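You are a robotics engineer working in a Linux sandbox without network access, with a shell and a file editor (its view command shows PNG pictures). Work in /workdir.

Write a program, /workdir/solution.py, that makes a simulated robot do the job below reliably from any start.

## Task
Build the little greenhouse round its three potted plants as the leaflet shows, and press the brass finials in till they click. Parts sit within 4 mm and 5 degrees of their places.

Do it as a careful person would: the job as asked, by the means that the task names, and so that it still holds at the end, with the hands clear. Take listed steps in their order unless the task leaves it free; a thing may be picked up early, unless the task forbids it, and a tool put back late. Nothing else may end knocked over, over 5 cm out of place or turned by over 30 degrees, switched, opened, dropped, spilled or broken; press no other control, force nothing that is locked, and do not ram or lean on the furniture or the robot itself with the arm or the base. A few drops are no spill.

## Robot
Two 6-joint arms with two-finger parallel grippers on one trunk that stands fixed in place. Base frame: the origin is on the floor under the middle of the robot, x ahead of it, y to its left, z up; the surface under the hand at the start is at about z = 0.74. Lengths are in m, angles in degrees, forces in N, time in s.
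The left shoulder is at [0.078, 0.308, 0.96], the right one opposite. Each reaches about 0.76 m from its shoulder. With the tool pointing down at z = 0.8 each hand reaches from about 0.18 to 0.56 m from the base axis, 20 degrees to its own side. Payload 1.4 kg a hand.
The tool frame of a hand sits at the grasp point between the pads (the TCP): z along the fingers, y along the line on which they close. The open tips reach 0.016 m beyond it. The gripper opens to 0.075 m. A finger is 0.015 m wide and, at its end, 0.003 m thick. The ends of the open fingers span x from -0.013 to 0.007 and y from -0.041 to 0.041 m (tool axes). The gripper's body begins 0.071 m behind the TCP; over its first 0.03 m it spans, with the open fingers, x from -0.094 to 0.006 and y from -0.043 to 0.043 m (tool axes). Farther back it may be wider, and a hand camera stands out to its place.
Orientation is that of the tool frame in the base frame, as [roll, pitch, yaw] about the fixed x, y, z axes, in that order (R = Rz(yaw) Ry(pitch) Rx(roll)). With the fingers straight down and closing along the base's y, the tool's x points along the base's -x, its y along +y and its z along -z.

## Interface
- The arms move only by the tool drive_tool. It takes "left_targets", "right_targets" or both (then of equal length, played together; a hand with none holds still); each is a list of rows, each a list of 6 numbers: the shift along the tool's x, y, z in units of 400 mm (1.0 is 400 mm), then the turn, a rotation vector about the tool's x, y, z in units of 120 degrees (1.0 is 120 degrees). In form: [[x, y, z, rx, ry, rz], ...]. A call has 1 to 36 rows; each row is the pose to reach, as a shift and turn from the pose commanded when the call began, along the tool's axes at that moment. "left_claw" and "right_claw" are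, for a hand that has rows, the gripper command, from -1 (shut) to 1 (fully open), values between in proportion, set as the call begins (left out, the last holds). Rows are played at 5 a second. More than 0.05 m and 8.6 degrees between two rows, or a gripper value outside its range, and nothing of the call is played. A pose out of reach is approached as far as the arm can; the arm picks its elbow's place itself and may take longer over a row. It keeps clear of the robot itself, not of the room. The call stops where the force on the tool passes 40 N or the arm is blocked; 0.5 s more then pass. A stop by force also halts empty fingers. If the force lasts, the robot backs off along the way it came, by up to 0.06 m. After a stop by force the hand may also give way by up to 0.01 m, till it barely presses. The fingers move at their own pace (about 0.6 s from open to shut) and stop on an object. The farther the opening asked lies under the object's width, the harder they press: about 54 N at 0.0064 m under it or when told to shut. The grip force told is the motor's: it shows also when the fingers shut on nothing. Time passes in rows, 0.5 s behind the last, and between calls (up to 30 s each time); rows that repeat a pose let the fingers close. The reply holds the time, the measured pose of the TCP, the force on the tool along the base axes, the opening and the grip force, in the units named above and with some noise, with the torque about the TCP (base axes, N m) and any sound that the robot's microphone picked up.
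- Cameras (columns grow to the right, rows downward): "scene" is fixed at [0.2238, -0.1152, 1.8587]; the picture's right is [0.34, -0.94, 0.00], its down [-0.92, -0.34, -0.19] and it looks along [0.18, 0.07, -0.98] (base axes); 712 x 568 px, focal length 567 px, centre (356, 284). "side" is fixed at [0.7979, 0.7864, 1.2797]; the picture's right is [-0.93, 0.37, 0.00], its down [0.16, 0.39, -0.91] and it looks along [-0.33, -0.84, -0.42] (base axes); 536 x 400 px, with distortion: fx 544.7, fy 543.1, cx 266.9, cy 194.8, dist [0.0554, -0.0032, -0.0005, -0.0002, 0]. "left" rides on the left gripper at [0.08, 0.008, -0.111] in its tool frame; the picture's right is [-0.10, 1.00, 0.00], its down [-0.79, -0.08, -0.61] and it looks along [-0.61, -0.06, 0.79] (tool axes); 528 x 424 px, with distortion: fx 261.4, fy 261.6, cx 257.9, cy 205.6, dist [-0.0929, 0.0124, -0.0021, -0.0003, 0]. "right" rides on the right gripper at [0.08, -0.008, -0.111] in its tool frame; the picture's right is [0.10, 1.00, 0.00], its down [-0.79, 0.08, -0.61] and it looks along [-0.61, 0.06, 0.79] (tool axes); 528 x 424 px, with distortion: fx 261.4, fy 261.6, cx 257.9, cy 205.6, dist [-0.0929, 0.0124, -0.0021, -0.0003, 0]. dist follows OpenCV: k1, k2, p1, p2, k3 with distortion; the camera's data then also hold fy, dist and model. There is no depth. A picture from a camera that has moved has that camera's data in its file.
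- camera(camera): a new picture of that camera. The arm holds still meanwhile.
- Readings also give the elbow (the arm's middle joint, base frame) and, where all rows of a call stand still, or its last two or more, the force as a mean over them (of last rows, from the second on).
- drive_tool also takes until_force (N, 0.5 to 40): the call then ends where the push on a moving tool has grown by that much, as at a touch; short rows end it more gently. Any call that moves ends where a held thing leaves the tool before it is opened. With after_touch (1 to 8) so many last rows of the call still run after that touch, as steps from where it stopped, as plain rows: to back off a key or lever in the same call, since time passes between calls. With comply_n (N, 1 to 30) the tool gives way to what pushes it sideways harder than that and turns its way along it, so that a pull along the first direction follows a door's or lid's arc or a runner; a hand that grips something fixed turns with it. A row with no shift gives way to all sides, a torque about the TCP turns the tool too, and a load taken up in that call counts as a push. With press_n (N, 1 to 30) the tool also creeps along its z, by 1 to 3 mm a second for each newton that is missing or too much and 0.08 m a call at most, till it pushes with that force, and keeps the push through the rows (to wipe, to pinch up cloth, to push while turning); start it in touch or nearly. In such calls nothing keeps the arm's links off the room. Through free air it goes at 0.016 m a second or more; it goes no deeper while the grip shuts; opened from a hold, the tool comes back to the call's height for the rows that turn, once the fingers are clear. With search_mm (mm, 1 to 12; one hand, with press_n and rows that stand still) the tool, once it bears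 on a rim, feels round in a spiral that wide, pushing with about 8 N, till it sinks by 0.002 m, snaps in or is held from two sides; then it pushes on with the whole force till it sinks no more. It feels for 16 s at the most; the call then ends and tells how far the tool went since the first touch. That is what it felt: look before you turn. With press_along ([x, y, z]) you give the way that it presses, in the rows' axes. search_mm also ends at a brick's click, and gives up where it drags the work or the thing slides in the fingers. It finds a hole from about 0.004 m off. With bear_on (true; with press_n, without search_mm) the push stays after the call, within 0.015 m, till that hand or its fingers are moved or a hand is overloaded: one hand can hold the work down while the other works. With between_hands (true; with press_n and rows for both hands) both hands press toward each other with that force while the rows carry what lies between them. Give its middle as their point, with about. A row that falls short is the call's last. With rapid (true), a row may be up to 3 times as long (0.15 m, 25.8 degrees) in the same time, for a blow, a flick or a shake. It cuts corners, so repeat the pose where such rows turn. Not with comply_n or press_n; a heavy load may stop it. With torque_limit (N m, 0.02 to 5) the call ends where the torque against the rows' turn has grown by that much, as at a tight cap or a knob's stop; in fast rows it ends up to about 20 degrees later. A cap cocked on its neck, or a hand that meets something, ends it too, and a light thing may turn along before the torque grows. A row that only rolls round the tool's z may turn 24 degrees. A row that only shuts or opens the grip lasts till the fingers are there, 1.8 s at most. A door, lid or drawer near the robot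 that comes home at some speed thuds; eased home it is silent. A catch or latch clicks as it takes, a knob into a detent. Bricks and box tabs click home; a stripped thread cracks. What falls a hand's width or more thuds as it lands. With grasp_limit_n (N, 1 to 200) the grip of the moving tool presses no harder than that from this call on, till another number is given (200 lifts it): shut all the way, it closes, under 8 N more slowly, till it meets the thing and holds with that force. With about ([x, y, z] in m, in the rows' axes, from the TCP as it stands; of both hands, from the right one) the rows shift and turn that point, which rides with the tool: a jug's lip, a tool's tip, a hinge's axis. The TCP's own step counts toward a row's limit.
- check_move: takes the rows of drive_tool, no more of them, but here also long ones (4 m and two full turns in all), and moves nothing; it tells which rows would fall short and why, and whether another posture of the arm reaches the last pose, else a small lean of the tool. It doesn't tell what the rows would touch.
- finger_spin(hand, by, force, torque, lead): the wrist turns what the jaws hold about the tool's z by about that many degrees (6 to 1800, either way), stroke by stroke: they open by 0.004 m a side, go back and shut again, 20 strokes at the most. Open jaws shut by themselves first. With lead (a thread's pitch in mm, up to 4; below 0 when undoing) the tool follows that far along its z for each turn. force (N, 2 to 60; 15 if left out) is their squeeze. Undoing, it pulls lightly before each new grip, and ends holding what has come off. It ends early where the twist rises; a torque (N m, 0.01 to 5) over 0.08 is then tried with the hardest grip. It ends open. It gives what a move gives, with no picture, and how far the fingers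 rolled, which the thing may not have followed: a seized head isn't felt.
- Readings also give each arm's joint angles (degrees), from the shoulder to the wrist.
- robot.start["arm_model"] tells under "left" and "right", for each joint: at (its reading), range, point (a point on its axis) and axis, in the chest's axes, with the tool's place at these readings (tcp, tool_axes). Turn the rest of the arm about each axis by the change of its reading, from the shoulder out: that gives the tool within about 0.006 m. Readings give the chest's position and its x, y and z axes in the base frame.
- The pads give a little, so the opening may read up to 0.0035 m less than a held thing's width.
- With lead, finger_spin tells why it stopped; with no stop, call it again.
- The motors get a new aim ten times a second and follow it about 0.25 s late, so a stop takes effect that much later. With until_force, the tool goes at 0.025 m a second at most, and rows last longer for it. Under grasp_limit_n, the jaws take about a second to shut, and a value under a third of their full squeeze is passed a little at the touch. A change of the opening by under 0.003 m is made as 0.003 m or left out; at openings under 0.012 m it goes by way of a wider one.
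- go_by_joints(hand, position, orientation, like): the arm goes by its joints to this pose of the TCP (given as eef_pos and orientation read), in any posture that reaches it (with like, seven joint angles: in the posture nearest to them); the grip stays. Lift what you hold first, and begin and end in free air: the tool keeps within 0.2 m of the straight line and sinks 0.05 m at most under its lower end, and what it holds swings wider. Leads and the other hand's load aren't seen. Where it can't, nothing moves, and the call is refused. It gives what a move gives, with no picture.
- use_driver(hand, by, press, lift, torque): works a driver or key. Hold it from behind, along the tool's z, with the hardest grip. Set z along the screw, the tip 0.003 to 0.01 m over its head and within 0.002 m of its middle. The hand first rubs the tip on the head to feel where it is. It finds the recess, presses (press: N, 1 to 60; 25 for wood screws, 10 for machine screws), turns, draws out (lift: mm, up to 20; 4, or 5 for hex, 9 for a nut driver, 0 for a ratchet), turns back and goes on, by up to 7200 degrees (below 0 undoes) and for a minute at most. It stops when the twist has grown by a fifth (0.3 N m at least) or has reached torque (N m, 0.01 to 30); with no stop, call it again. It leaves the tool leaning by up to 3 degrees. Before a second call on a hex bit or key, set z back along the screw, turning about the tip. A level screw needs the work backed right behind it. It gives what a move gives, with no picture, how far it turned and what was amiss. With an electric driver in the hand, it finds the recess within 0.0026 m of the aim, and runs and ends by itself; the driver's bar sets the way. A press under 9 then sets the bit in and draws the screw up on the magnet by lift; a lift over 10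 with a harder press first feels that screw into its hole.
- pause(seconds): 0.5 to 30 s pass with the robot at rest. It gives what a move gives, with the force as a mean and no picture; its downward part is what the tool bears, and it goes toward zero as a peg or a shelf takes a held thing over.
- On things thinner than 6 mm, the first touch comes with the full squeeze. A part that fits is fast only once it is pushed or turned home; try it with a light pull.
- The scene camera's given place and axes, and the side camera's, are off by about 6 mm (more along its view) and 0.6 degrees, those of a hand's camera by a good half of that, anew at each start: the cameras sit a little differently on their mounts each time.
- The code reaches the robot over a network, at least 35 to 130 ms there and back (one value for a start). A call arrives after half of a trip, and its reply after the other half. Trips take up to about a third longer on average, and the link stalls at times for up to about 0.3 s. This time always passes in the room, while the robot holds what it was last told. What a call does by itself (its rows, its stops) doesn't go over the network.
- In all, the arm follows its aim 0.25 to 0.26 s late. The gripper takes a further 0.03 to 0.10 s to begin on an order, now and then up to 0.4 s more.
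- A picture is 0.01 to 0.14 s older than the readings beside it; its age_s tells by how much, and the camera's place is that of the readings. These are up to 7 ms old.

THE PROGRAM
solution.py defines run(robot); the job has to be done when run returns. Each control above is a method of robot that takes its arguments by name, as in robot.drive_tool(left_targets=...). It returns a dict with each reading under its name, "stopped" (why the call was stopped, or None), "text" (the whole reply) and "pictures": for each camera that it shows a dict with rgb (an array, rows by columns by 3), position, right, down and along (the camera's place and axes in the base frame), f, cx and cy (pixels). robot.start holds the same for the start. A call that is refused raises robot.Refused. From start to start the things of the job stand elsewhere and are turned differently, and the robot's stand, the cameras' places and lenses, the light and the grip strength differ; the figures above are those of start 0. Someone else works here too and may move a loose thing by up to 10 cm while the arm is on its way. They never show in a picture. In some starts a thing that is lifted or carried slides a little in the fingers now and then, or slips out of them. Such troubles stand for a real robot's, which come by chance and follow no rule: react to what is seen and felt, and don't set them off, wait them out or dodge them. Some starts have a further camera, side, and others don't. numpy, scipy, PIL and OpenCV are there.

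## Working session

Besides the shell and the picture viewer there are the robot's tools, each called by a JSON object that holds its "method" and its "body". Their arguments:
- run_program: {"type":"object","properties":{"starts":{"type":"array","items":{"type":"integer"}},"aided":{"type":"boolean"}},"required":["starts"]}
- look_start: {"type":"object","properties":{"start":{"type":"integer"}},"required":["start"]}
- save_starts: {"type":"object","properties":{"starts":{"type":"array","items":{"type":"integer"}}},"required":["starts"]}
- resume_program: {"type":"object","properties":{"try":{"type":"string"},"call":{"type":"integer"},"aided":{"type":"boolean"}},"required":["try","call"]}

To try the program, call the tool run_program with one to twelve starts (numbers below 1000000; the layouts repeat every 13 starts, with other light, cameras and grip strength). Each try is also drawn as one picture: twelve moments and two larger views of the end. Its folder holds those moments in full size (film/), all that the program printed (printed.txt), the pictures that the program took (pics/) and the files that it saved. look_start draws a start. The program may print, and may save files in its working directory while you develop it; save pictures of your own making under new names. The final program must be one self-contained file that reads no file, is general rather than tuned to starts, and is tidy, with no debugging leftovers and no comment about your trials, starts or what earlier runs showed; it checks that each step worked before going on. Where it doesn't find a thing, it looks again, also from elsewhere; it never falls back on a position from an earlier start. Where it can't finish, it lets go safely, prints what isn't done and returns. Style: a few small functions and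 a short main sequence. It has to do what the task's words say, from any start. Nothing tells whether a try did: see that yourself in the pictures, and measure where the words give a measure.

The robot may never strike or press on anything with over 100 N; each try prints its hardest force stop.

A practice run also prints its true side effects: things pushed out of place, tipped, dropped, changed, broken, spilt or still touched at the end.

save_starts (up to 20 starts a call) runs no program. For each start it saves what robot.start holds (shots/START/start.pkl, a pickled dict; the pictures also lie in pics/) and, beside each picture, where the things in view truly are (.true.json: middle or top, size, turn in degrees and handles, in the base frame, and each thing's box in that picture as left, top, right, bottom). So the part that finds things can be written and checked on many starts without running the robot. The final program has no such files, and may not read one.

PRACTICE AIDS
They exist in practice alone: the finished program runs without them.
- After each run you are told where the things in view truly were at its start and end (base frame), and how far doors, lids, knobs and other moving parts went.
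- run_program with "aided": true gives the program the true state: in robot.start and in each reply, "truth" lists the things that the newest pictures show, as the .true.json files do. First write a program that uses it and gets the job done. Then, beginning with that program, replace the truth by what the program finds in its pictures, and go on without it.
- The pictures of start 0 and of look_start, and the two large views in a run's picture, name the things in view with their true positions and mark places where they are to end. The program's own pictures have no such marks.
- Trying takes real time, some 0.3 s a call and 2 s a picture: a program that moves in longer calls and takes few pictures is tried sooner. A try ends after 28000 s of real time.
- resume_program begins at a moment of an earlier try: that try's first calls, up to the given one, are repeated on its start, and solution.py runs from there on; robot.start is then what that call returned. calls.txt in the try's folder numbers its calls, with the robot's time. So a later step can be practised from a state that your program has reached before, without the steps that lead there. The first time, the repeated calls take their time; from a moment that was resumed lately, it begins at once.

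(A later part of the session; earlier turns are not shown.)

```bash
cd /workdir && cat src/h_work.py
```

```text
# ---------------------------------------------------------------- taking, passing and setting parts

PADS, TIP, HOVER = mm((0, 0, 10)), mm((0, 0, 16)), 0.007


def raised(T, height):
    return pose(height * Z) @ T


def held_grip(arm):
    return Grips(inv(arm.held.local)[None], np.array([arm.held.width]), np.zeros(1))


def attach(arm, part, grip):
    """Hang a part on the hand that has shut on it. The pads centre it and turn it square."""
    slip = twist_of(inv(arm.body.pose) @ part.pose @ grip.poses[0]) * (1, 0, 1, 0, 1, 0)
    part.put(arm.body, nudge(slip) @ inv(grip.poses[0]), doubt(1.2, 1.5))
    arm.held, part.width, part.home, part.plain = part, grip.widths[0], None, 0.0


def reach_round(shop, arm, part, grip, way, eyes):
    """Bring the open fingers round a part, looking again at each stage."""
    target = lambda distance: pose(distance * way) @ part.pose @ grip.taken()[0]
    for distance in (STANDOFF, 0.012, 0.0):
        for _ in range(2):
            if arm.room(arm.ik(target(distance))) < 0 or not arm.line(target(distance)):
                raise Trouble(f"the {part.name} is out of reach")
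            if distance == 0:
                arm.settle(target(0), PADS, (0.0012, 0.0018, 0.035))
                break
            if not shop.look(eyes, part) and part.due > 25 and distance == STANDOFF:
                raise Trouble(f"the {part.name} no longer shows")
            if norm(arm.misses(target(distance), PADS))[0] < 0.004:
                break
    if norm(arm.misses(target(0), PADS))[0] > 0.004:
        raise Trouble(f"the fingers do not get round the {part.name}")


def shut(shop, arm, grip):
    """Shut the fingers. If what they meet is not as wide as it should be, open them again and say False."""
    width, skew = grip.widths[0], abs(grip.skews[0])
    arm.grip(0.0, 25 if skew else 200)
    if max(width - 0.004, 0.0009) < arm.opening < width + 0.003 + 0.0004 * skew:
        return True
    arm.grip(max(grip.opening()[0], min(arm.opening + 0.01, OPEN)))
    shop.draw_off(arm)
    return False


def lift(shop, arm):
    """Draw the held part up. Where it jams in its rack, ease the grip; rather let go than drag the rack along."""
    part, T = arm.held, highest(shop, arm, arm.body.pose, (0.05, 0.04, 0.032))
    for force in (None, 12, 6):
        if force and part.name not in LOOSE:
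            arm.grip(0.0, force)
        arm.line(T, 0.008)
        if arm.misses(T, PADS)[0, 2] < 0.014:
            return arm.grip(0.0)
    let_go(shop, arm)
    shop.forget(part)
    raise Trouble(f"the {part.name} is stuck")


def take(shop, part, arm, grip, way):
    """Pick a part up, unless it turns out to lie so differently that the grip has to be chosen anew."""
    opening, before = grip.opening()[0], part.pose
    starts = arm.ik(pose(np.array([[0.03], [0.015], [0]]) * unit(way + Z) + STANDOFF * way) @ part.pose @ grip.taken()[0])
    gaps = np.where(arm.room(starts) > 2, shop.gaps(arm, starts, opening, shop.standing()), -1)
    shop.go(arm, starts[np.minimum(gaps, 0.015).argmax()], opening)
    if not (shop.look([arm], part) or shop.look([arm], part)):
        shop.forget(part)
        raise Trouble(f"the {part.name} is not where it was seen")
    if norm(apply(part.pose, part.kind.feet) - apply(before, part.kind.feet)).max() > 0.008:
        return
    reach_round(shop, arm, part, grip, way, [arm])
    if not shut(shop, arm, grip):
        shop.forget(part)
        raise Trouble(f"the fingers have missed the {part.name}")
    attach(arm, part, grip)
    lift(shop, arm)


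def let_go(shop, arm):
    part, arm.held = arm.held, None
    arm.relax()
    arm.grip(min(part.width + 0.011, OPEN))
    part.put(shop.mat, inv(shop.mat.pose) @ part.pose, doubt(1.5, 2))
    shop.draw_off(arm)


def fitting_pose(shop, part, goal, depth, height):
    """The pose of a part at some height over its goal on the base, moved as the parts that take it are moved from their places."""
    mates = [p for p in shop.parts if p.home is not None and p.name not in POTS]
    feet, shifts = apply(raised(goal, height), part.kind.feet), []
    for foot, entry in zip(feet, apply(raised(goal, depth), part.kind.feet)):
        gaps = [m.shape.distance(apply(inv(m.home), entry))[0] for m in mates]
        mate = mates[np.argmin(gaps)] if min(gaps, default=1) < 0.012 else None
        shifts.append(apply(mate.local @ inv(mate.home), foot)[0] - foot if mate else 0 * foot)
    middle, shifts = feet.mean(0), np.array(shifts)
    levers = np.cross(np.eye(3), (feet - middle)[:, None]).transpose(0, 2, 1).reshape(-1, 3)
    tilt = np.linalg.solve(levers.T @ levers + 1e-4 * np.eye(3), levers.T @ shifts.ravel())
    return shop.base.pose @ pose(middle + shifts.mean(0), rot(tilt)) @ pose(-middle) @ raised(goal, height)


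def clicked(shop):
    return "snap" in shop.heard or "click" in shop.heard


def press(shop, arm, eyes, tool):
    """Push the held part straight down, harder each time, till it clicks. Failing that, line it up anew and push again."""
    part = arm.held
    for most in (14, 20, 26):
        for force in np.linspace(6, most, 4):
            if clicked(shop) or not arm.push(force, part.feet(), 0.12 * (force > 12)):
                break
            if height_left(arm, tool(0), part.feet()) < -0.005 - 0.0005 * force:
                break
        arm.relax()
        if clicked(shop) or norm(arm.misses(tool(0), part.feet())).max() > 0.008:
            break
        part.unsettle(1.5, 2)
        shop.jolt(2)
        shop.look(eyes, part)
        arm.line(tool(0.001), 0.002, free=False)
    return clicked(shop)


def height_left(arm, T, feet):
    return -arm.misses(T, feet)[:, 2].min()


def sink(arm, T, feet, within, force, caught=0):
    """Lower the held part to a tool pose in short moves. Where it catches, bear on it with a sway, up to this force."""
    least = height_left(arm, T, feet)
    while (left := height_left(arm, T, feet)) > within and caught <= (3 if force else 1):
        step = min(left, 0.003 if caught else 0.008)
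        if caught < 2:
            arm.follow(arm.straight(raised(T, left - step - 0.001 - 0.002 * caught), 0.004), free=False)
        else:
            arm.push(force * (caught - 1) / 2, feet, 0.3)
            arm.relax()
        caught = caught + 1 if least - height_left(arm, T, feet) < step / 3 else 0
        least = min(least, height_left(arm, T, feet))
    return left <= within


def see_held(shop, eyes, part):
    if not (shop.look(eyes, part) or shop.look(eyes, part)):
        raise Trouble(f"the {part.name} does not show in the hand")


def rise(arm, T):
    """Take the held part straight up to the height of a tool pose."""
    arm.line(raised(arm.body.pose, max(arm.misses(T, arm.held.feet())[:, 2].max(), 0)), 0.005, free=False)


def dip_in(shop, arm, eyes, tool, depth, aside):
    """Line the held part up over an opening and dip it in. False if it meets the rim."""
    part, bite = arm.held, min(depth, 0.005)
    within = (part.kind.leeway, 0.003, 0.022)
    for _ in range(4):
        feet, T = part.feet(), arm.over(pose(aside) @ tool(depth), HOVER)
        if worst(arm.amiss(T, feet, within)[0]) < 1.3:
            break
        near = norm(arm.misses(T, feet)).max() < 0.005
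        if arm.settle(T, feet, within) and near:
            break
        see_held(shop, eyes, part)
    feet, T = part.feet(), tool(depth - bite)
    for more in (0, 0.002, 0.004):
        arm.dip(more + height_left(arm, T, feet))
        if height_left(arm, T, feet) < bite / 2:
            return True
    return sink(arm, T, feet, bite / 2, part.kind.force, 2)


def enter(shop, arm, eyes, tool, depth):
    """Get the held part started in its opening. Where it meets the rim, lift it and try a little aside."""
    part, bearing, spread = arm.held, shop.random.uniform(0, 360), 0.002 if arm.shunned else 0.001
    for attempt in range(5):
        aside = turn(Z, bearing + 120 * attempt) @ X * spread * (attempt > 1)
        if all(dip_in(shop, arm, eyes, tool, height, aside) for height in (depth, *part.kind.slots)):
            return True
        rise(arm, tool(depth + HOVER + 0.002))
        part.unsettle(1.5, 2)
        shop.jolt(1.5)
        see_held(shop, eyes, part)
    return False


def lower(shop, arm, eyes, tool, height):
    """Bring a part that has entered its opening down to a height, and see that it has truly got there."""
    part = arm.held
    for _ in range(3):
        sink(arm, tool(height), part.feet(), 0.0012, part.kind.force)
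        arm.relax()
        part.unsettle(1.5, 2)
        shop.jolt(1.5)
        shop.look(eyes, part)
        miss = arm.misses(tool(height), part.feet())
        if norm(miss[:, :2]).max() > 0.004 or miss[:, 2].min() > -0.0025:
            break
    return norm(miss[:, :2]).max() <= 0.004 and miss[:, 2].min() > -0.0025


def guide_in(shop, arm, eyes, tool, depth, drop):
    """Take the held part from over its opening to where it is let go. A pane may turn in the fingers once it runs in its slots."""
    slots = arm.held.kind.slots
    if not enter(shop, arm, eyes, tool, depth):
        return False
    if slots:
        arm.grip(0.0, 15)
    return all(lower(shop, arm, eyes, tool, height) for height in [0.6 * top for top in slots] + [drop])


def highest(shop, arm, T, heights):
    """The tool pose raised by the first of these heights that the arm reaches with room to spare."""
    poses = raised(T, np.array(heights)[:, None])
    q = arm.ik(poses)
    easy = (arm.room(q) > 2) & (shop.gaps(arm, q, arm.opening, shop.standing()) > 0.01)
    return poses[easy.argmax() if easy.any() else -1]


def post_watcher(shop, arm, tool, depth):
    """Bring the other hand's camera to where it adds most to the sight of the held part's feet. Gives the arms to look from."""
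    part, other = arm.held, shop.other(arm)
    points = np.vstack([apply(tool(depth + h) @ part.local, part.kind.feet) for h in (0, 0.012)] + [apply(tool(depth) @ part.local, part.shape.middle)])
    ghosts = arm.bodies + [b for h in (0, depth / 2) for b in arm.ghost(tool(h))] + arm.ghost(tool(0) @ pose(-STANDOFF * Z))
    judge = lambda ways: 3 * np.log(shop.blur(arm, tool(depth + HOVER), ways))
    return [arm] + [other] * shop.watch(other, points, ghosts, judge=judge)


def pointing(shop, spots, leans):
    """Random tool poses with the shut fingertips at these spots, leaning by so many degrees."""
    spins = turn(Z, shop.random.uniform(0, 360, (2, len(spots))))
    return pose(spots, spins[0] @ turn(Y, 180 - shop.random.uniform(*leans, len(spots))) @ spins[1]) @ pose(-TIP[0])


def ridge_touch(shop, arm, ridge, tool, depth):
    """A pose on the ridge for the other hand's fingertips: well back from the finial, and with a good sight of it."""
    other, levers = shop.other(arm), shop.random.uniform(0.045, 0.135, 6000)
    end = np.sign(apply(inv(ridge.pose) @ tool(0), arm.held.feet())[0, 1])
    T = pointing(shop, apply(ridge.pose, np.outer(end * (0.076 - levers), Y) + 0.018 * Z), (0, 70))
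    ghosts = [b for there in (tool(0), tool(depth + 0.03), tool(0) @ pose(-STANDOFF * Z)) for b in arm.ghost(there)]
    costs = ease_along(other, T, [0.03 * Z, 0.012 * Z], 0.0, shop.standing(), np.zeros(len(T))) + 0.12 / levers + 2 * (1 + T[:, 2, 2])
    ok = np.isfinite(costs)
    gaps = clearance(other.balls(other.ik(T[ok]), 0.0)[0], ghosts)
    costs[ok] += np.where(gaps > 0.012, 100 * (0.03 - gaps), np.inf)
    some = best_few(costs, 24)
    if len(some):
        return inv(ridge.pose) @ T[some[(costs[some] + 2 * np.log(shop.blur(arm, tool(depth + HOVER), other.ik(T[some])))).argmin()]]


def hold_down(shop, arm, tool, depth):
    """Rest the other hand on the ridge, which would see-saw when a finial is pressed into its overhanging end."""
    other, ridge = shop.other(arm), next(p for p in shop.parts if p.name == "ridge")
    touch = ridge_touch(shop, arm, ridge, tool, depth)
    if touch is None:
        raise Trouble("the other hand can't hold the ridge down")
    shop.go(other, other.ik(raised(ridge.pose @ touch, 0.03)), 0.0)
    for height in (0.014, HOVER):
        shop.look([other, arm], arm.held)
        other.settle(other.over(ridge.pose @ touch, height), TIP, (0.0015, 0.003, 0.1))
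    sink(other, raised(ridge.pose @ touch, -0.003), TIP, 0.001, 0)
    other.push(1.5, TIP)


def set_in_place(shop, arm, depth, goal, drop):
    """Line the held part up over its place under both cameras, lower it in and let go."""
    part = arm.held
    tool = lambda height: fitting_pose(shop, part, goal, depth, height) @ inv(part.local)
    shop.go(arm, arm.ik(highest(shop, arm, tool(depth), (0.03, 0.022, 0.015))))
    eyes, feet = post_watcher(shop, arm, tool, depth), part.feet()
    part.unsettle(2.5, 3.5)
    see_held(shop, eyes, part)
    if norm(part.feet() - feet).max() > 0.006:
        return
    if part.name == "finial":
        hold_down(shop, arm, tool, depth)
        see_held(shop, eyes, part)
    inside = guide_in(shop, arm, eyes, tool, depth, drop)
    if part.name == "finial":
        inside = clicked(shop) or (inside and press(shop, arm, eyes, tool))
    if not inside:
        rise(arm, tool(depth + 0.015))
        arm.grip(0.0)
        shop.jolt(3)
        raise Trouble(f"the {part.name} does not go in")
    let_go(shop, arm)
    part.put(shop.base, inv(shop.base.pose) @ fitting_pose(shop, part, goal, depth, 0), doubt(1.5, 1.5))
    shop.jolt(1.5)
    if not shop.look(eyes, part):
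        shop.forget(part)
        raise Trouble(f"the {part.name} does not show at its place")


def set_down(shop, arm, spot):
    """Lay the held part on a free spot of the mat."""
    part = arm.held
    shop.go(arm, arm.ik(raised(spot, 0.025) @ inv(part.local)))
    part.unsettle(2.5, 3.5)
    shop.look([arm], part)
    T, middle = spot @ inv(part.local), apply(part.local, part.shape.middle)
    arm.line(raised(T, 0.006), free=False)
    sink(arm, T, middle, 0.001, 0)
    if height_left(arm, T, middle) > 0.007:
        arm.line(raised(T, 0.03), free=False)
        raise Trouble(f"something is in the way of laying the {part.name} down")
    let_go(shop, arm)
    part.put(shop.mat, *lying(part.shape, *apply(part.local, part.shape.middle)[0, :2], (inv(shop.mat.pose) @ spot)[:3, :3]))


def meeting(shop, arm, plan, grip):
    """Joint angles at which an arm offers its part, and those from which the other comes to take it with this grip."""
    part, other = arm.held, shop.other(arm)
    meetings = plan.meetings(arm, 3000)
    takes = meetings @ part.local @ grip.poses[0]
    poses = [(arm, meetings), (arm, meetings @ pose(-0.05 * Z)), (other, takes), (other, takes @ pose(-0.05 * Z))]
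    left = np.min([a.room(a.ik(T)) for a, T in poses], 0)
    costs = np.where(left > 4, 6 * norm(arm.ik(meetings) - arm.q) - np.minimum(left, 25) + 8 * arm.qualms(meetings), np.inf)
    if part.name in POTS:
        costs += 200 * (1 - (meetings @ part.local)[:, 2, 2])
    for i in best_few(costs, 60):
        q = np.array([a.ik(T[i]) for a, T in poses])
        gaps = shop.gaps(arm, q[:2], arm.opening, shop.standing()), shop.gaps(other, q[2:], 0.03, shop.standing())
        if np.min(gaps) > 0.025 and shop.gaps(other, q[2:], 0.03, arm.ghost(meetings[i])).min() > 0.008:
            return q[0], q[3]
    raise Trouble("the hands find no place to meet")


def hand_over(shop, arm, plan, grip):
    """Pass the held part to the other hand."""
    part, other = arm.held, shop.other(arm)
    offer, approach = meeting(shop, arm, plan, grip)
    shop.go(arm, offer)
    shop.go(other, approach, grip.opening()[0])
    part.unsettle(2.5, 3.5)
    see_held(shop, [other, arm], part)
    reach_round(shop, other, part, grip, -other.body.pose[:3, 2], [other, arm])
    if not shut(shop, other, grip):
        raise Trouble(f"the {other.hand} hand has missed the {part.name}")
    opening, arm.held = min(part.width + 0.016, OPEN), None
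    attach(other, part, grip)
    arm.grip(opening)
    arm.line(arm.body.pose @ pose(-0.05 * Z))
    shop.park(arm)


# ---------------------------------------------------------------- turning the base, so that the arms reach its far sides

STANCES = {"wide": [pose(mm(-20, 0, 0), turn(Z, 18))], "narrow": [pose(mm(-12, 25, 0), turn(Z, -10))], "ridge": []}
FACES = [(mm(x, 100 * s, 11), -s * Y) for s in BOTH for x in (-50, 0, 50)] + [(mm(-66, y, 11), X) for y in (-80, 0, 80)]
GYRATION = 0.1


def skid(spot, way):
    """How the base shifts and turns for each length that a spot of it is pushed."""
    lever = np.cross(spot, way) * Z
    return np.r_[way, lever / GYRATION ** 2] / (1 + lever @ lever / GYRATION ** 2)


def shove(shop, spot, inward, way, length):
    """Push a spot on a face of the base with shut fingertips. False if neither hand gets there."""
    base, bodies = shop.base, [b for b in shop.standing() if b is not shop.base]
    touches = pointing(shop, np.tile(spot, (3000, 1)), (15, 55))
    touches = touches[touches[:, :3, 2] @ inward > 0.3]
    T, R, options = base.pose @ touches, base.pose[:3, :3], []
    for arm in shop.arms:
        costs = ease_along(arm, T, [0 * Z, 0.03 * Z - 0.012 * R @ inward], 0.0, bodies, np.zeros(len(T)))
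        costs = ease_along(arm, T, [length * R @ way], 0.0, [b for b in bodies if not b.hangs_on(base)], costs)
        costs += 0.3 * norm(arm.ik(T) - arm.q)
        options.append((costs.min(), arm, touches[costs.argmin()]))
    cost, arm, touch = min(options, key=lambda o: o[0])
    if cost > 4:
        return False
    shop.go(arm, arm.ik(base.pose @ pose(0.03 * Z - 0.012 * inward) @ touch), 0.0)
    shop.look([arm])
    arm.line(base.pose @ pose(-0.01 * inward) @ touch, 0.008)
    gone = lambda: (apply(inv(base.pose) @ arm.body.pose, TIP)[0] - spot) @ inward / (way @ inward) + 0.003
    for force in range(1, 13):
        if gone() > length - 0.001:
            break
        arm.line(base.pose @ pose((length - 0.003) * way) @ touch, 0.004, False, arm.torques(force * R @ way, TIP))
    base.put(shop.mat, base.local @ nudge(max(gone(), 0) * skid(spot, way)), sliding(5))
    arm.line(pose(0.005 * Z - 0.015 * R @ inward) @ arm.body.pose, 0.005, False)
    shop.look([arm])
    return True


def move_base(shop, stance):
    """Bring the base to a pose on the mat, stroke by stroke, each the one that does most."""
    weights = np.repeat([1, 0.15], 3)
    for _ in range(14):
        left, strokes = twist_of(inv(shop.base.local) @ stance) * weights, []
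        for (spot, inward), slant in itertools.product(FACES, (-25, 0, 25)):
            way = turn(Z, slant) @ inward
            effect = skid(spot, way) * weights
            length = np.clip(effect @ left / (effect @ effect), 0, 0.025)
            strokes.append((norm(left) - norm(left - length * effect), spot, inward, way, length))
        strokes.sort(key=lambda s: -s[0])
        if not any(shove(shop, *stroke) for gain, *stroke in strokes[:10] if gain > 0.002):
            return


def take_stance(shop, name, place, depth):
    """Turn the base if that makes a place much easier to reach for the arm by the racks; else have it as it stood at first."""
    stances, here, costs = [np.eye(4)] + STANCES[name], shop.base.local, []
    for stance in stances[:len(stances) * bool(STANCES[name])]:
        shop.base.local = stance
        costs.append(Plan(shop, Part(name, shop.mat, place, None), place, depth).worth(shop.arms[0], 0)[1].min(initial=20) + 1.5 * len(costs))
    shop.base.local, stance = here, stances[np.argmin(costs or 0)]
    if not np.allclose(stance, shop.stance):
        move_base(shop, stance)
        shop.stance = stance


# ---------------------------------------------------------------- the steps of the leaflet

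def fetch(shop, name, place, depth):
    """Pick up the spare part of a name that is easiest to bring to a place."""
    if not spare(shop, name):
        raise Trouble(f"no {name} is in sight")
    cost, part, *first = min((Plan(shop, part, place, depth).first_grip() for part in spare(shop, name)), key=lambda f: f[0])
    if not np.isfinite(cost):
        shop.forget(part)
        raise Trouble(f"no grip on the {name} leads to its place")
    take(shop, part, *first)


def carry_on(shop, arm, place, depth):
    """Take the held part one stage nearer to its place."""
    plan = Plan(shop, arm.held, place, depth)
    _, what, how = plan.onward(arm, held_grip(arm))[0]
    if what == "place":
        set_in_place(shop, arm, depth, *how)
    elif what == "pass":
        hand_over(shop, arm, plan, how)
    else:
        set_down(shop, arm, how if what else plan.refuge(arm))


def seated(shop, name, place):
    """Whether a part has been seen to sit at this place. It then counts as built in."""
    for part, goal in itertools.product(shop.parts, place @ KINDS[name].turns):
        if part.name == name and part.parent is shop.base and (name != "finial" or clicked(shop)):
            if norm(apply(part.local, part.shape.corners) - apply(goal, part.shape.corners)).max() < 0.0036:
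                part.home = goal
                return True
    return False


def fit(shop, name, place, depth):
    """Do one step of the leaflet, trying again after whatever goes wrong. True if the part sits."""
    shop.berths[len(RACKED):], shop.heard, searches = [(name, shop.base, place)], "", 0
    for arm in shop.arms:
        arm.shunned.clear()
    for _ in range(24):
        try:
            if arm := next((a for a in shop.arms if a.held), None):
                carry_on(shop, arm, place, depth)
            else:
                take_stock(shop, name)
                searches += not spare(shop, name)
                if not seated(shop, name, place):
                    if name in STANCES and not any(p.name == name and p.home is not None for p in shop.parts):
                        take_stance(shop, name, place, depth)
                    fetch(shop, name, place, depth)
        except (Trouble, ValueError, IndexError) as trouble:
            print(f"A setback: {trouble}.")
            for arm in shop.arms:
                arm.shunned.append(arm.body.pose)
        if seated(shop, name, place) or searches == 3:
            break
    return seated(shop, name, place)


def stand_down(shop):
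    """Lay down whatever is still held, and take the hands away."""
    for _ in range(4):
        with contextlib.suppress(Trouble):
            for arm in shop.arms:
                if arm.held:
                    set_down(shop, arm, Plan(shop, arm.held, np.eye(4), 0).refuge(arm))
            return shop.clear_away()
```

```bash
cd /workdir && cat src/c_shapes.py src/f_plan.py
```

```text
# ---------------------------------------------------------------- the kit: measures in mm, about the middle of the base on the mat

SQUARE, ROUND = rectangle(-1, 1, -1, 1), circle(0, 0, 1, 24)
BOTH = (-1, 1)
CORNERS = [(46 * a, 80 * b) for a in BOTH for b in BOTH]
UPRIGHT, FLAT = np.eye(3), turn(Y, 90)
MAT_TOP, TABLE_DEPTH, ROOF_PITCH = 0.749, 0.009, 31.8


def mat_shape():
    outline = rectangle(-215, 145, -400, 400)
    racks = [block(10, 365, 220, 34, 0, 17, "wood"), block(-162.5, 365, 81, 30, 0, 9, "wood")]
    racks += [block(x + 4.95 * s, 225, 6, 70, 0, 16, "wood") for x in (110, 58, 6, -46) for s in BOTH]
    racks += [block(x + 6.35 * s, 225, 6, 80, 0, 10, "wood") for x in (-105, -165) for s in BOTH]
    return Shape([slab(outline, -0.1, 0, "mat"), slab(outline, -9, -0.1, "wood")] + racks)


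def base_shape():
    holes = [block(x, y, 9, 9, 21, 21.05, "hole") for x, y in CORNERS]
    rings = [slab(circle(0, y, radius, 24), low, high, material) for y in (-48, 0, 48)
             for radius, low, high, material in ((21.6, 21, 22.6, "grey"), (16.5, 22.6, 22.65, "wood"))]
    return Shape([block(0, 0, 132, 200, 0, 21, "wood")] + holes + rings)


def pot_shape(colour, plant):
    return Shape(turned([(0, 15), (38, 21.2)], colour, ROUND) + [slab(ROUND * 18.7, 38, 38.05, "hole")]
                 + turned([(38, 15), (50, 18), (59, 9)], plant, circle(0, 0, 1, 8)))


def post_shape():
    quarters = [block(5.35 * a, 5.35 * b, 7.3, 7.3, 16, 115.7, "white") for a in BOTH for b in BOTH]
    tenons = [(0, 3.2), (2, 4.6), (16, 4.6)], [(115.7, 4.6), (130, 4.6), (132, 3.2)]
    return Shape(quarters + [block(0, 0, 9.2, 9.2, 16, 115.7, "hole")] + [s for t in tenons for s in turned(t, "white", SQUARE)])


def pane_shape(width, mullions):
    sides = [block(0, s * (width - 6.4) / 2, 2.6, 6.4, 0, 99, "frame") for s in BOTH]
    rails = [block(0, 0, 2.6, width - 12.8, z, z + 4, "frame") for z in (0, 95)]
    return Shape(sides + rails + [block(0, y, 2.6, 2, 4, 95, "frame") for y in mullions] + [block(0, 0, 2.4, width, 0, 99, "glass")])


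def eaves_shape():
    bars = [block(46 * s, 0, 24, 184, 0, 12, "white") for s in BOTH] + [block(0, 73.5 * s, 68, 37, 0, 12, "white") for s in BOTH]
    holes = [block(x, y, 10, 10, -0.05, 12.05, "hole") for x, y in CORNERS]
    return Shape(bars + holes + [block(0, 66 * s, 51, 6.2, 12, 12.05, "hole") for s in BOTH])


def gable_shape():
    solids = [block(0, 0, 6, 48, 0, 10, "white"), block(0, 0, 6, 13.6, 10, 44, "white"), slab(circle(0, 27, 7.5), -3.05, 3.05, "frame", 0)]
    for s in BOTH:
        solids += [slab([(6.8 * s, 10), (61.5 * s, 10), (61.5 * s, 19.7), (6.8 * s, 53.6)], -3, 3, "white", 0),
                   block(0, 64.75 * s, 6, 6.5, 10, 24.6, "white")]
    return Shape(solids)


def ridge_shape():
    ends = [block(0, 77.5 * s, 12, 15, 0, 4, "white") for s in BOTH] + [block(0, 76 * s, 4.6, 4.6, 18, 18.05, "hole") for s in BOTH]
    return Shape([block(0, 0, 12, 170, 4, 18, "white"), block(0, 0, 12, 124, 0, 4, "white")] + ends)


def finial_shape():
    return Shape(turned([(0, 1.5), (1, 1.9), (8, 1.9), (8, 5.4), (9.5, 5.4), (11, 3), (15, 6), (23, 6), (27, 1.9), (34, 0.6)], "brass"))


def roof_shape():
    frame = [block(0, 78 * s, 58, 4, 0, 2.8, "frame") for s in BOTH] + [block(27 * s, 0, 4, 152, 0, 2.8, "frame") for s in BOTH]
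    frame += [block(0, 26 * s, 50, 2, 0, 2.8, "frame") for s in BOTH]
    return Shape(frame + turned([(2.8, 4), (9, 4), (9, 6.1), (18, 6.1)], "brass") + [block(0, 0, 58, 160, 0, 2.6, "glass")])


def surroundings():
    """The table, the leaning leaflet and the things beside the mat, as far as the arms have to keep off them."""
    leaflet = slab([(155, -9), (450, -9), (450, 260), (330, 260)], -400, 340, "paper", 1)
    neighbours = [slab(rectangle(-20, 500, 425, 900), -9, 45, "glass"), slab(rectangle(-20, 500, 530, 900), -9, 215, "glass")]
    return Shape([slab(rectangle(-260, 500, -408, 1200), -45, -9, "table"), leaflet] + neighbours)


TRUNK = Shape([slab(rectangle(-120, 158, -435, 435), 770, 868, "clutter"), block(0, 0, 150, 150, 0, 1700, "clutter")]
              + [slab(circle(60, 300 * s, 55, 8), 860, 1000, "clutter") for s in BOTH])


class Kind:
    """A sort of part: its shape, how many turns about its z leave it as it is, the points by which it meets its place,
    its pinches (point, closing axis, width, how far the tips go past the point, cost), and the attitudes in which it can lie."""

    def __init__(self, shape, turns, feet, pinches, rests, spacing=9, skews=(0,), drops=(0,), leeway=0.7, force=5, slots=()):
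        self.rests, self.leeway, self.force, self.slots = rests, leeway / 1000, force, slots
        self.shape, self.turns = shape, pose(R=turn(Z, np.arange(turns) * 360 / turns))
        self.feet, self.pinches, self.skews, self.drops = mm(*feet), pinches, np.array(skews), mm(*drops)
        steps = [np.linspace(a, b, int((b - a) * 1000 / spacing) + 2) for a, b in zip(shape.low, shape.high)]
        grid = np.array(list(itertools.product(*steps)))
        points = np.vstack([grid[shape.distance(grid) < 0.0005], shape.corners[::max(1, len(shape.corners) // 40)]])
        self.balls = np.c_[points, np.full(len(points), 0.002)]


def pane_kind(width, mullions, skews):
    top = [((0, y, z), X, 3, 8, y / 60 + (z - 88) / 12) for y in np.arange(0, width / 2 - 10, 12) for z in (88, 95)]
    side = [((0, width / 2 - 9, z), X, 3, 8, 1) for z in (30, 55, 80)]
    return Kind(pane_shape(width, mullions), 2, [(0, s * width / 2, 0) for s in BOTH], top + side, [FLAT], 14, skews, (0, 9, 18), force=4, slots=(0.1,))


POTS = {"blue": "aloe", "red": "moss", "yellow": "houseleek"}
KINDS = {colour: Kind(pot_shape(colour, plant), 24, [(0, 0, 0)], [((0, 0, 33), Y, 41, 9, 0)], [UPRIGHT, turn(Y, 81)], leeway=1.2, force=2)
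         for colour, plant in POTS.items()}
KINDS.update(
    post=Kind(post_shape(), 4, [(0, 0, 0)], [((0, 0, z), Y, 18, bite, abs(z - 80) / 70 + (13 - bite) / 5)
                                             for z in (35, 55, 75, 92, 106) for bite in (13, 8)], [FLAT], force=9),
    wide=pane_kind(150, (-25, 25), range(-20, 21, 4)),
    narrow=pane_kind(82, (0,), (0,)),
    eaves=Kind(eaves_shape(), 2, [(x, y, 0) for x, y in CORNERS],
               [((46, y, 7), X, 24, 5, abs(y) / 50) for y in (-36, -18, 0, 18, 36)]
               + [((x, 73.5, 7), Y, 37, 5, 0.4 + abs(x) / 50) for x in (-15, 0, 15)], [UPRIGHT], 12),
    gable=Kind(gable_shape(), 2, [(0, 24 * s, 0) for s in BOTH],
               [((0, y, z), X, 6, 9, y / 30) for y, z in ((0, 32), (12, 38), (26, 31), (45, 21))] + [((0, 0, 2), Y, 48, 3, 1)],
               [FLAT], leeway=0.4),
    ridge=Kind(ridge_shape(), 2, [(0, 66 * s, 0) for s in BOTH],
               [((0, y, 11), X, 12, 7, y / 45) for y in (0, 20, 45, 72)] + [((0, 25, 9), Z, 18, 5, 1)], [UPRIGHT, FLAT], leeway=0.5),
    finial=Kind(finial_shape(), 24, [(0, 0, 0)], [((0, 0, 19), Y, 12, 4, 0)], [FLAT], leeway=0.4),
    roof=Kind(roof_shape(), 2, [(29 * a, 66 * b, 0) for a in BOTH for b in BOTH],
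              [((0, 0, 14), turn(Z, a) @ X, 12, 6, 0) for a in range(0, 180, 15)]
              + [((x, 71, 1.4), Z, 3, 8, 1.5) for x in (-12, 12)] + [((20, y, 1.4), Z, 3, 8, 1) for y in (-50, 50)], [UPRIGHT], 14, force=2))


def roof_place(side):
    slope = turn(Y, side * ROOF_PITCH)
    return pose(mm(61.2 * side, 0, 143) - slope @ mm(29 * side, 0, 0), slope)


# The leaflet's steps in order: what goes where, and how far above its place a part comes free.
STEPS = [("red", pose(mm(0, 0, 21)), 4), ("blue", pose(mm(0, 48, 21)), 4), ("yellow", pose(mm(0, -48, 21)), 4)]
STEPS += [("post", pose(mm(x, y, 5)), 16) for x, y in ((46, -80), (-46, -80), (46, 80), (-46, 80))]
STEPS += [("wide", pose(mm(46 * s, 0, 21)), 116) for s in (1, -1)]
STEPS += [("narrow", pose(mm(0, 80 * s, 21), turn(Z, 90)), 116) for s in BOTH]
STEPS += [("eaves", pose(mm(0, 0, 121)), 16)]
STEPS += [("gable", pose(mm(0, 66 * s, 123), turn(Z, 90)), 10) for s in BOTH]
STEPS += [("ridge", pose(mm(0, 0, 163)), 14)]
STEPS += [("finial", pose(mm(0, 76 * s, 173)), 8) for s in BOTH]
STEPS += [("roof", roof_place(s), 8) for s in (1, -1)]

RACKED = [("post", mm(x, 365, 1)) for x in (-80, -20, 40, 100)]
RACKED += [(kind, mm(x, 225, 0)) for kind, xs in (("wide", (110, 58)), ("narrow", (6, -46)), ("gable", (-105, -165))) for x in xs]
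LOOSE = ["eaves", "ridge", "roof", "roof", "red", "blue", "yellow", "finial", "finial"]

# ---------------------------------------------------------------- the hand and arm: what they hide and what they may touch

# Sections of a finger along the tool's z: its extent in x, and its inner and outer face beyond half the opening.
FINGER = np.array([[16, -5.3, 5.2, 0, 2.7], [6, -14.5, 5.2, -0.1, 4.2], [-6, -25.8, 5.2, 0.5, 6.5], [-18, -36.5, 5.2, 1.2, 9.8],
                   [-30, -48.5, 5.2, 2, 15.3], [-42, -67, 5.2, 2.7, 20.4], [-52, -86, 5.2, 3.3, 24.1], [-62, -90, 5.2, 3.5, 27]])
OPEN = 0.075


def finger_balls():
    rows = []
    for z, count in ((14.6, 3), (8, 4), (0, 4), (-8, 5), (-18, 5), (-29, 5), (-41, 5), (-53, 6)):
        low, high, inner, outer = (np.interp(-z, -FINGER[:, 0], column) for column in FINGER.T[1:])
        radius = (outer - inner) / 2
        rows += [(x, inner + radius, z, radius) for x in np.linspace(low + radius, high - radius, count)]
    return np.array(rows) / 1000


FINGER_BALLS = finger_balls()
PALM_BALLS = np.array([(x, y, -76, 14) for x in (-81, -56, -32, -7) for y in (-34, -11, 11, 34)]
                      + [(-44, 0, z, 34) for z in (-110, -140)] + [(x, 0, -121, 10) for x in (5, 25, 45, 65)] + [(86, 0, -119, 21)]) / 1000
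LINK_BALLS = {1: mm((0, 0, 130, 50), (0, 0, 200, 50), (0, 0, 264, 55)),
              2: mm((60, 0, 60, 48), (120, 0, 60, 42), (180, 0, 60, 42), (245, 0, 60, 45)),
              3: mm((40, 0, 45, 38), (74, 0, 50, 38), (74, 0, 0, 38))}


def finger_shape(side):
    sections = [np.insert(rectangle(low, high, side * inner, side * outer), 2, z, 1) for z, low, high, inner, outer in FINGER]
    return Shape([(a, b, "finger") for a, b in zip(sections, sections[1:])])


FINGERS = [finger_shape(s) for s in BOTH]
PALM = Shape([block(-44, 0, 102, 96, -92, -60, "clutter"), slab(circle(-44, 0, 34, 8), -170, -92, "clutter"),
              block(30, 0, 90, 16, -129, -115, "clutter"), block(87, 0, 30, 40, -137, -116, "clutter")])
LINKS = {1: Shape([block(0, 0, 80, 90, 0, 300, "clutter")]), 2: Shape([block(125, 0, 320, 76, 20, 100, "clutter")]),
         3: Shape([block(55, 0, 110, 72, -36, 86, "clutter")])}
MOUNTS = {"left": pose(mm(80, 8, -111), rot(np.radians([-28.4, -31.35, 91.8]))),
          "right": pose(mm(80, -8, -111), rot(np.radians([-30.5, -27.7, 81.15])))}


def carried(T, balls):
    centres = apply(T, balls[..., :3])
    return np.concatenate([centres, np.broadcast_to(balls[..., 3:], centres.shape[:-1] + (1,))], -1)


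def hand_balls(T, opening):
    """Balls (x, y, z, radius) that fill the hand at each of the tool poses."""
    finger = FINGER_BALLS + np.asarray(opening)[..., None, None] * (0, 0.5, 0, 0)
    return np.concatenate([carried(T, finger), carried(T, finger * (1, -1, 1, 1)), carried(T, PALM_BALLS)], -2)


def hand_bodies(opening=OPEN):
    palm = Body("hand", PALM)
    return [palm] + [Body("finger", shape, palm, pose(s * opening / 2 * Y)) for s, shape in zip(BOTH, FINGERS)]


def clearance(balls, bodies, enough=0.03):
    """For each set of balls (sets x balls x 4), the least distance to the bodies, up to what is enough."""
    flat = balls.reshape(-1, 4)
    gaps = np.full(len(flat), enough)
    reach = flat[:, 3] + enough
    for body in bodies:
        T, shape = body.pose, body.shape
        middle, half = apply(T, shape.middle)[0], np.abs(T[:3, :3]) @ (shape.high - shape.middle)
        near = np.flatnonzero(np.abs(flat[:, 2] - middle[2]) < half[2] + reach)
        for axis in (1, 0):
            near = near[np.abs(flat[near, axis] - middle[axis]) < half[axis] + reach[near]]
        for some in np.array_split(near, len(near) // 20000 + 1) if len(near) else ():
            gaps[some] = np.minimum(gaps[some], shape.distance(apply(inv(T), flat[some, :3])) - flat[some, 3])
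    return gaps.reshape(balls.shape[:-1]).min(-1)


# ---------------------------------------------------------------- choosing grips

PASSING, PARKING = 4.0, 3.0


class Grips:
    """Tool poses in a part's frame, each with the width between the pads, a cost, and the skew at which it is taken."""

    def __init__(self, poses, widths, costs, skews=None):
        self.poses, self.widths, self.costs = poses, widths, costs
        self.skews = np.zeros(len(poses)) if skews is None else skews

    def __getitem__(self, which):
        which = np.atleast_1d(which)
        return Grips(self.poses[which], self.widths[which], self.costs[which], self.skews[which])

    def __len__(self):
        return len(self.poses)

    def times(self, count):
        return self[np.tile(np.arange(len(self)), count)]

    def turned(self, turns):
        more = self.times(len(turns))
        more.poses = (turns[:, None] @ self.poses).reshape(-1, 4, 4)
        return more

    def skewed(self, skews):
        more = self.times(len(skews))
        more.skews = np.repeat(skews, len(self))
        return more

    def taken(self):
        return self.poses @ pose(R=turn(X, self.skews))

    def opening(self):
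        return np.minimum(self.widths + 0.018 + 0.0007 * np.abs(self.skews), OPEN)


def grips_of(kind):
    """Every pinch of a kind from all round its closing axis, where the fingers keep off the part."""
    poses, widths, costs = [], [], []
    for (point, axis, width, bite, cost), s in itertools.product(kind.pinches, BOTH):
        ahead = -X if axis[2] else -Z
        R = np.c_[np.cross(s * axis, ahead), s * axis, ahead] @ turn(Y, np.arange(-180, 180, 7.5))
        poses += list(pose(mm(*point), R) @ pose(mm(0, 0, bite - 16)))
        widths, costs = widths + [width / 1000] * len(R), costs + [cost] * len(R)
    grips = Grips(np.array(poses), np.array(widths), np.array(costs))
    balls = hand_balls(grips.poses, grips.widths + 0.008)
    deep = (np.arange(balls.shape[1]) >= 2 * len(FINGER_BALLS))
    part = [Body("part", kind.shape)]
    return grips[(clearance(balls[:, ~deep], part) > 0.002) & (clearance(balls[:, deep], part) > 0.008)]


def best_few(costs, count):
    order = np.argsort(costs)[:count]
    return order[np.isfinite(costs[order])]


def ease(arm, T, opening, bodies):
    """A cost for each tool pose that grows near the ends of the joints' ranges and near the bodies; infinite beyond."""
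    q, costs = arm.ik(T), np.full(len(T), np.inf)
    left = arm.room(q)
    ok = np.flatnonzero(left > 3)
    if len(ok):
        balls, own = arm.balls(q[ok], np.broadcast_to(opening, len(T))[ok])
        gap = 1000 * np.minimum(clearance(balls, bodies, 0.01), own)
        tight = (np.maximum(8 - gap, 0) / 4) ** 2 + 1.5 * np.maximum(2 - gap, 0)
        cramped = (np.maximum(10 - left[ok], 0) / 5) ** 2 + (np.maximum(np.degrees(np.abs(q[ok, 4])) - 45, 0) / 16) ** 2
        skyward = 4 * np.maximum(T[ok, 2, :3] @ arm.eye.local[:3, 2] + 0.3, 0)
        costs[ok] = np.where(gap > -2, tight + cramped + skyward + arm.qualms(T[ok]), np.inf)
    return costs


def ease_along(arm, T, shifts, opening, bodies, costs):
    """The worst ease on a passage, for the poses whose cost so far is finite."""
    costs, opening = costs.copy(), np.broadcast_to(opening, len(T))
    for shift in shifts:
        ok = np.isfinite(costs)
        costs[ok] = np.maximum(costs[ok], ease(arm, pose(np.broadcast_to(shift, (len(T), 3))[ok]) @ T[ok], opening[ok], bodies))
    return costs


def ease_to_leave(arm, T, opening, bodies, costs, up=Z):
    """The best way for open fingers to come and go: backward, upward or between. Gives costs and ways."""
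    ways = [unit(k * up - (1 - k) * T[:, :3, 2] + 1e-6) for k in (0.5, 1, 0)]
    tries = np.array([ease_along(arm, T, [way * STANDOFF * k for k in (1, 0.3, 0.65)], opening, bodies, costs) + 0.05 * i
                      for i, way in enumerate(ways)])
    return tries.min(0), np.array(ways)[tries.argmin(0), np.arange(len(T))]


class Plan:
    """How a part gets to its place: straight from a grip, by way of the other hand, or by way of a new spot on the mat."""

    def __init__(self, shop, part, place, depth):
        self.shop, self.part, self.kind, self.place, self.depth = shop, part, part.kind, place, depth
        self.goals = place @ self.kind.turns
        self.bodies, self.grips, self.memo = shop.standing(but=part), grips_of(part.kind), {}

    def remembered(self, key, work):
        if key not in self.memo:
            self.memo[key] = work()
        return self.memo[key]

    def placing(self, arm, grips):
        """Cost of setting the part from each grip, with the best (turn of the goal, height of release) for it."""
        choices = list(itertools.product(self.goals, self.kind.drops))
        T = np.concatenate([pose(drop * Z) @ self.shop.base.pose @ goal @ grips.poses for goal, drop in choices])
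        drops, opening = np.repeat([drop for _, drop in choices], len(grips)), np.tile(grips.widths, len(choices))
        rises = [(share * (self.depth + 0.015 - drops))[:, None] * Z for share in (1, 0.5, 0.15)]
        crossed = self.name == "finial" and SIDE[arm.hand] * self.place[1, 3] < 0  # the other hand could not hold the ridge
        costs = ease(arm, T, opening + 0.011, self.bodies) + (np.inf if crossed else 0)
        costs = ease_along(arm, T, rises, opening, self.bodies, costs)
        costs = ease_to_leave(arm, T, opening + 0.011, self.bodies + [Body("goal", self.kind.shape, self.shop.base, self.place)], costs)[0]
        ok = np.isfinite(costs)
        q = arm.ik(pose((self.depth - drops[ok])[:, None] * Z) @ T[ok])
        stretch = np.maximum(-36 - np.degrees(q[:, 2]), 0) / 14
        costs[ok] += 4 * np.abs(jacobian(arm.hand, q)[:, 2, 3:]).sum(1) + stretch ** 2 + 80 * drops[ok] + (1 + T[ok, 2, 2]) / 2
        costs = costs.reshape(len(choices), -1)
        seen = apply(inv(grips.poses @ arm.eye.local), self.kind.feet)
        unseen = np.any(np.abs(seen[..., :2]) > seen[..., 2:] * (0.9, 0.62), -1).mean(1)
        return costs.min(0) + grips.costs + unseen, [choices[i] for i in costs.argmin(0)]

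    def picking(self, arm, grips, where):
        """Cost of taking each grip on the part where it lies, and the way to come in."""
        T = pose(0.003 * Z) @ where @ grips.taken()
        bodies = self.bodies + [Body("part", self.kind.shape, None, where)] * (where.ndim == 2)
        askew = np.abs(T[:, 2, 1]) > 0.1 + 0.016 * np.abs(grips.skews)
        costs = np.where(askew, 3 if where.ndim == 2 and np.abs(where[2, :3]).max() < 0.995 else np.inf, 0.0)
        costs = ease_along(arm, T, [0 * Z, 0.03 * Z], grips.opening(), bodies, costs)
        costs, ways = ease_to_leave(arm, T, grips.opening(), bodies, costs)
        return costs + (grips.skews / 9) ** 2 + 0.5 * (grips.skews != 0) + grips.costs * np.abs(grips.skews) / 8, ways

    def worth(self, arm, passes):
        """The grips from which an arm does best, with that many passes allowed, and their costs."""
        def work():
            if passes:
                grips = self.grips[self.shop.random.permutation(len(self.grips))[:90]]
                costs = self.passing(arm, grips, passes)[0] + grips.costs
            else:
                grips, costs = self.grips, self.placing(arm, self.grips)[0]
            best = best_few(costs + self.shop.random.uniform(0, 1.5, len(costs)) * (costs > costs.min()), 36)
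            return grips[best], costs[best]
        return self.remembered((arm.hand, passes), work)

    def meetings(self, arm, count):
        """Random poses of a hand in the room in front of the robot, with its joints far from their ends."""
        random = self.shop.random
        R = rot(unit(random.normal(size=(6 * count, 3))) * random.uniform(0, np.pi, (6 * count, 1))) @ turn(Y, 130)
        T = pose(random.uniform((0.25, -0.15, 0.93), (0.5, 0.2, 1.12), (6 * count, 3)), R)
        return T[arm.room(arm.ik(T)) > 15]

    def passing(self, arm, grips, passes):
        """Cost of going on from each grip by passing the part to the other hand, and that hand's grip."""
        other = self.shop.other(arm)
        takes, values = self.worth(other, passes - 1)
        takes, values = takes.turned(self.kind.turns), np.tile(values, len(self.kind.turns))
        meetings = self.remembered(arm.hand, lambda: self.meetings(arm, 200))
        costs, chosen = np.full(len(grips), np.inf), [None] * len(grips)
        for i in range(len(grips) if len(takes) else 0):
            relative = inv(grips.poses[i]) @ takes.poses
            gaps = clearance(hand_balls(relative, takes.opening()), hand_bodies(grips.widths[i] + 0.014), 0.035)
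            totals = np.where(gaps > 0.016, values + PASSING + 100 * (0.035 - gaps), np.inf)
            for k in best_few(totals, 6):
                if np.sum(other.room(other.ik(meetings @ relative[k])) > 10) > 2:
                    costs[i], chosen[i] = totals[k], takes[k]
                    break
        return costs, chosen

    def free_spots(self, attitude):
        """Random poses of the part on the mat, in this attitude, that keep well away from all else."""
        random, count, shape = self.shop.random, 400, self.kind.shape
        middle = np.c_[random.uniform((-0.19, -0.33), (0.06, 0.33), (count, 2)), np.full(count, ((shape.middle - shape.corners) @ attitude[2]).max())]
        spots = pose(middle, turn(Z, random.uniform(0, 360, count)) @ attitude) @ pose(-shape.middle)
        on_mat = np.all(np.abs(apply(spots, self.kind.balls[:, :3])[..., :2] - mm(-35, 0)) < mm(172, 392), (1, 2))
        spots = self.shop.mat.pose @ spots[on_mat]
        return spots[clearance(carried(pose(0.02 * Z) @ spots, self.kind.balls * (1, 1, 1, 0) + (0, 0, 0, 0.018)), self.bodies) > 0][:60]

    def refuge(self, arm):
        """Where to lay the held part when it can't be built in: at rest if the grip allows, else as low as it goes."""
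        leans = [turn(Y, lean) @ self.kind.rests[0] @ T[:3, :3] for lean in range(0, 91, 15) for T in self.kind.turns[::max(1, len(self.kind.turns) // 4)]]
        for spots in (self.free_spots(attitude) for attitude in leans):
            costs = ease(arm, pose(0.003 * Z) @ spots @ inv(self.part.local), self.part.width + 0.011, self.bodies)
            if np.isfinite(costs).any():
                return spots[costs.argmin()]
        raise Trouble(f"there is no room to lay the {self.name} down")

    def spots(self):
        """Free spots on the mat from which the part can go straight to its place, and their costs."""
        spots = self.free_spots(self.kind.rests[0])
        costs = np.full(len(spots), np.inf)
        for arm in self.shop.arms:
            grips, values = self.worth(arm, 0)
            grips, values = grips.turned(self.kind.turns), np.tile(values, len(self.kind.turns))
            if len(grips) and len(spots):
                picks = self.picking(arm, grips.times(len(spots)), np.repeat(spots, len(grips), 0))[0]
                costs = np.minimum(costs, (picks.reshape(len(spots), -1) + values).min(1))
        best = best_few(costs, 16)
        return spots[best], costs[best]

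    def parking(self, arm, grips):
        """Cost of going on from each grip by setting the part down elsewhere, and where."""
        spots, values = self.remembered("spots", self.spots) if self.name in LOOSE else ([], [])
        if not len(spots):
            return np.full(len(grips), np.inf), [None] * len(grips)
        spots, values = (spots[:, None] @ self.kind.turns).reshape(-1, 4, 4), np.repeat(values, len(self.kind.turns))
        tries = grips.times(len(spots))
        tries.skews[:] = 0
        costs = self.picking(arm, tries, np.repeat(spots, len(grips), 0))[0].reshape(len(spots), -1) + values[:, None]
        return costs.min(0) + PARKING, spots[costs.argmin(0)]

    @property
    def name(self):
        return self.part.name

    def least(self):
        return min(self.worth(arm, 0)[1].min(initial=np.inf) for arm in self.shop.arms)

    def onward(self, arm, grips):
        """For each grip the cheapest way on, as (cost, what to do, how). Dearer ways are worked out only if needed."""
        ways = (("place", 0, lambda: self.placing(arm, grips)), ("park", PARKING, lambda: self.parking(arm, grips)),
                ("pass", PASSING, lambda: self.passing(arm, grips, 1)), ("pass", 2 * PASSING, lambda: self.passing(arm, grips, 2)))
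        best = [(np.inf, None, None)] * len(grips)
        for what, least, work in ways:
            if min(b[0] for b in best) > least + self.least() + 1 or not least:
                costs, hows = work()
                best = [(c, what, how) if c < b[0] else b for c, how, b in zip(costs + (what != "place") * grips.costs / 2, hows, best)]
        return best

    def first_grip(self):
        """The cost of this plan, the part, and the arm, the grip and the way in with which to take the part up."""
        count = len(self.kind.turns) * len(self.kind.skews)
        grips, found = self.grips.turned(self.kind.turns).skewed(self.kind.skews), []
        options = [(arm, *self.picking(arm, grips, self.part.pose)) for arm in self.shop.arms]
        for arm, costs, ways in options:
            totals = costs + np.tile(self.placing(arm, self.grips)[0], count)
            found += [(totals[i], arm, grips[i], ways[i]) for i in best_few(totals, 1)]
        for arm, costs, ways in options:
            some = best_few(costs + grips.costs + self.shop.random.uniform(0, 1.5, len(costs)), 40)
            if len(some) and min([f[0] for f in found], default=np.inf) > self.least() + PARKING + costs.min():
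                found += [(costs[i] + on[0], arm, grips[i], ways[i]) for i, on in zip(some, self.onward(arm, grips[some]))]
        cost, *first = min(found, key=lambda f: f[0], default=(np.inf,))
        return cost, self.part, *first
```

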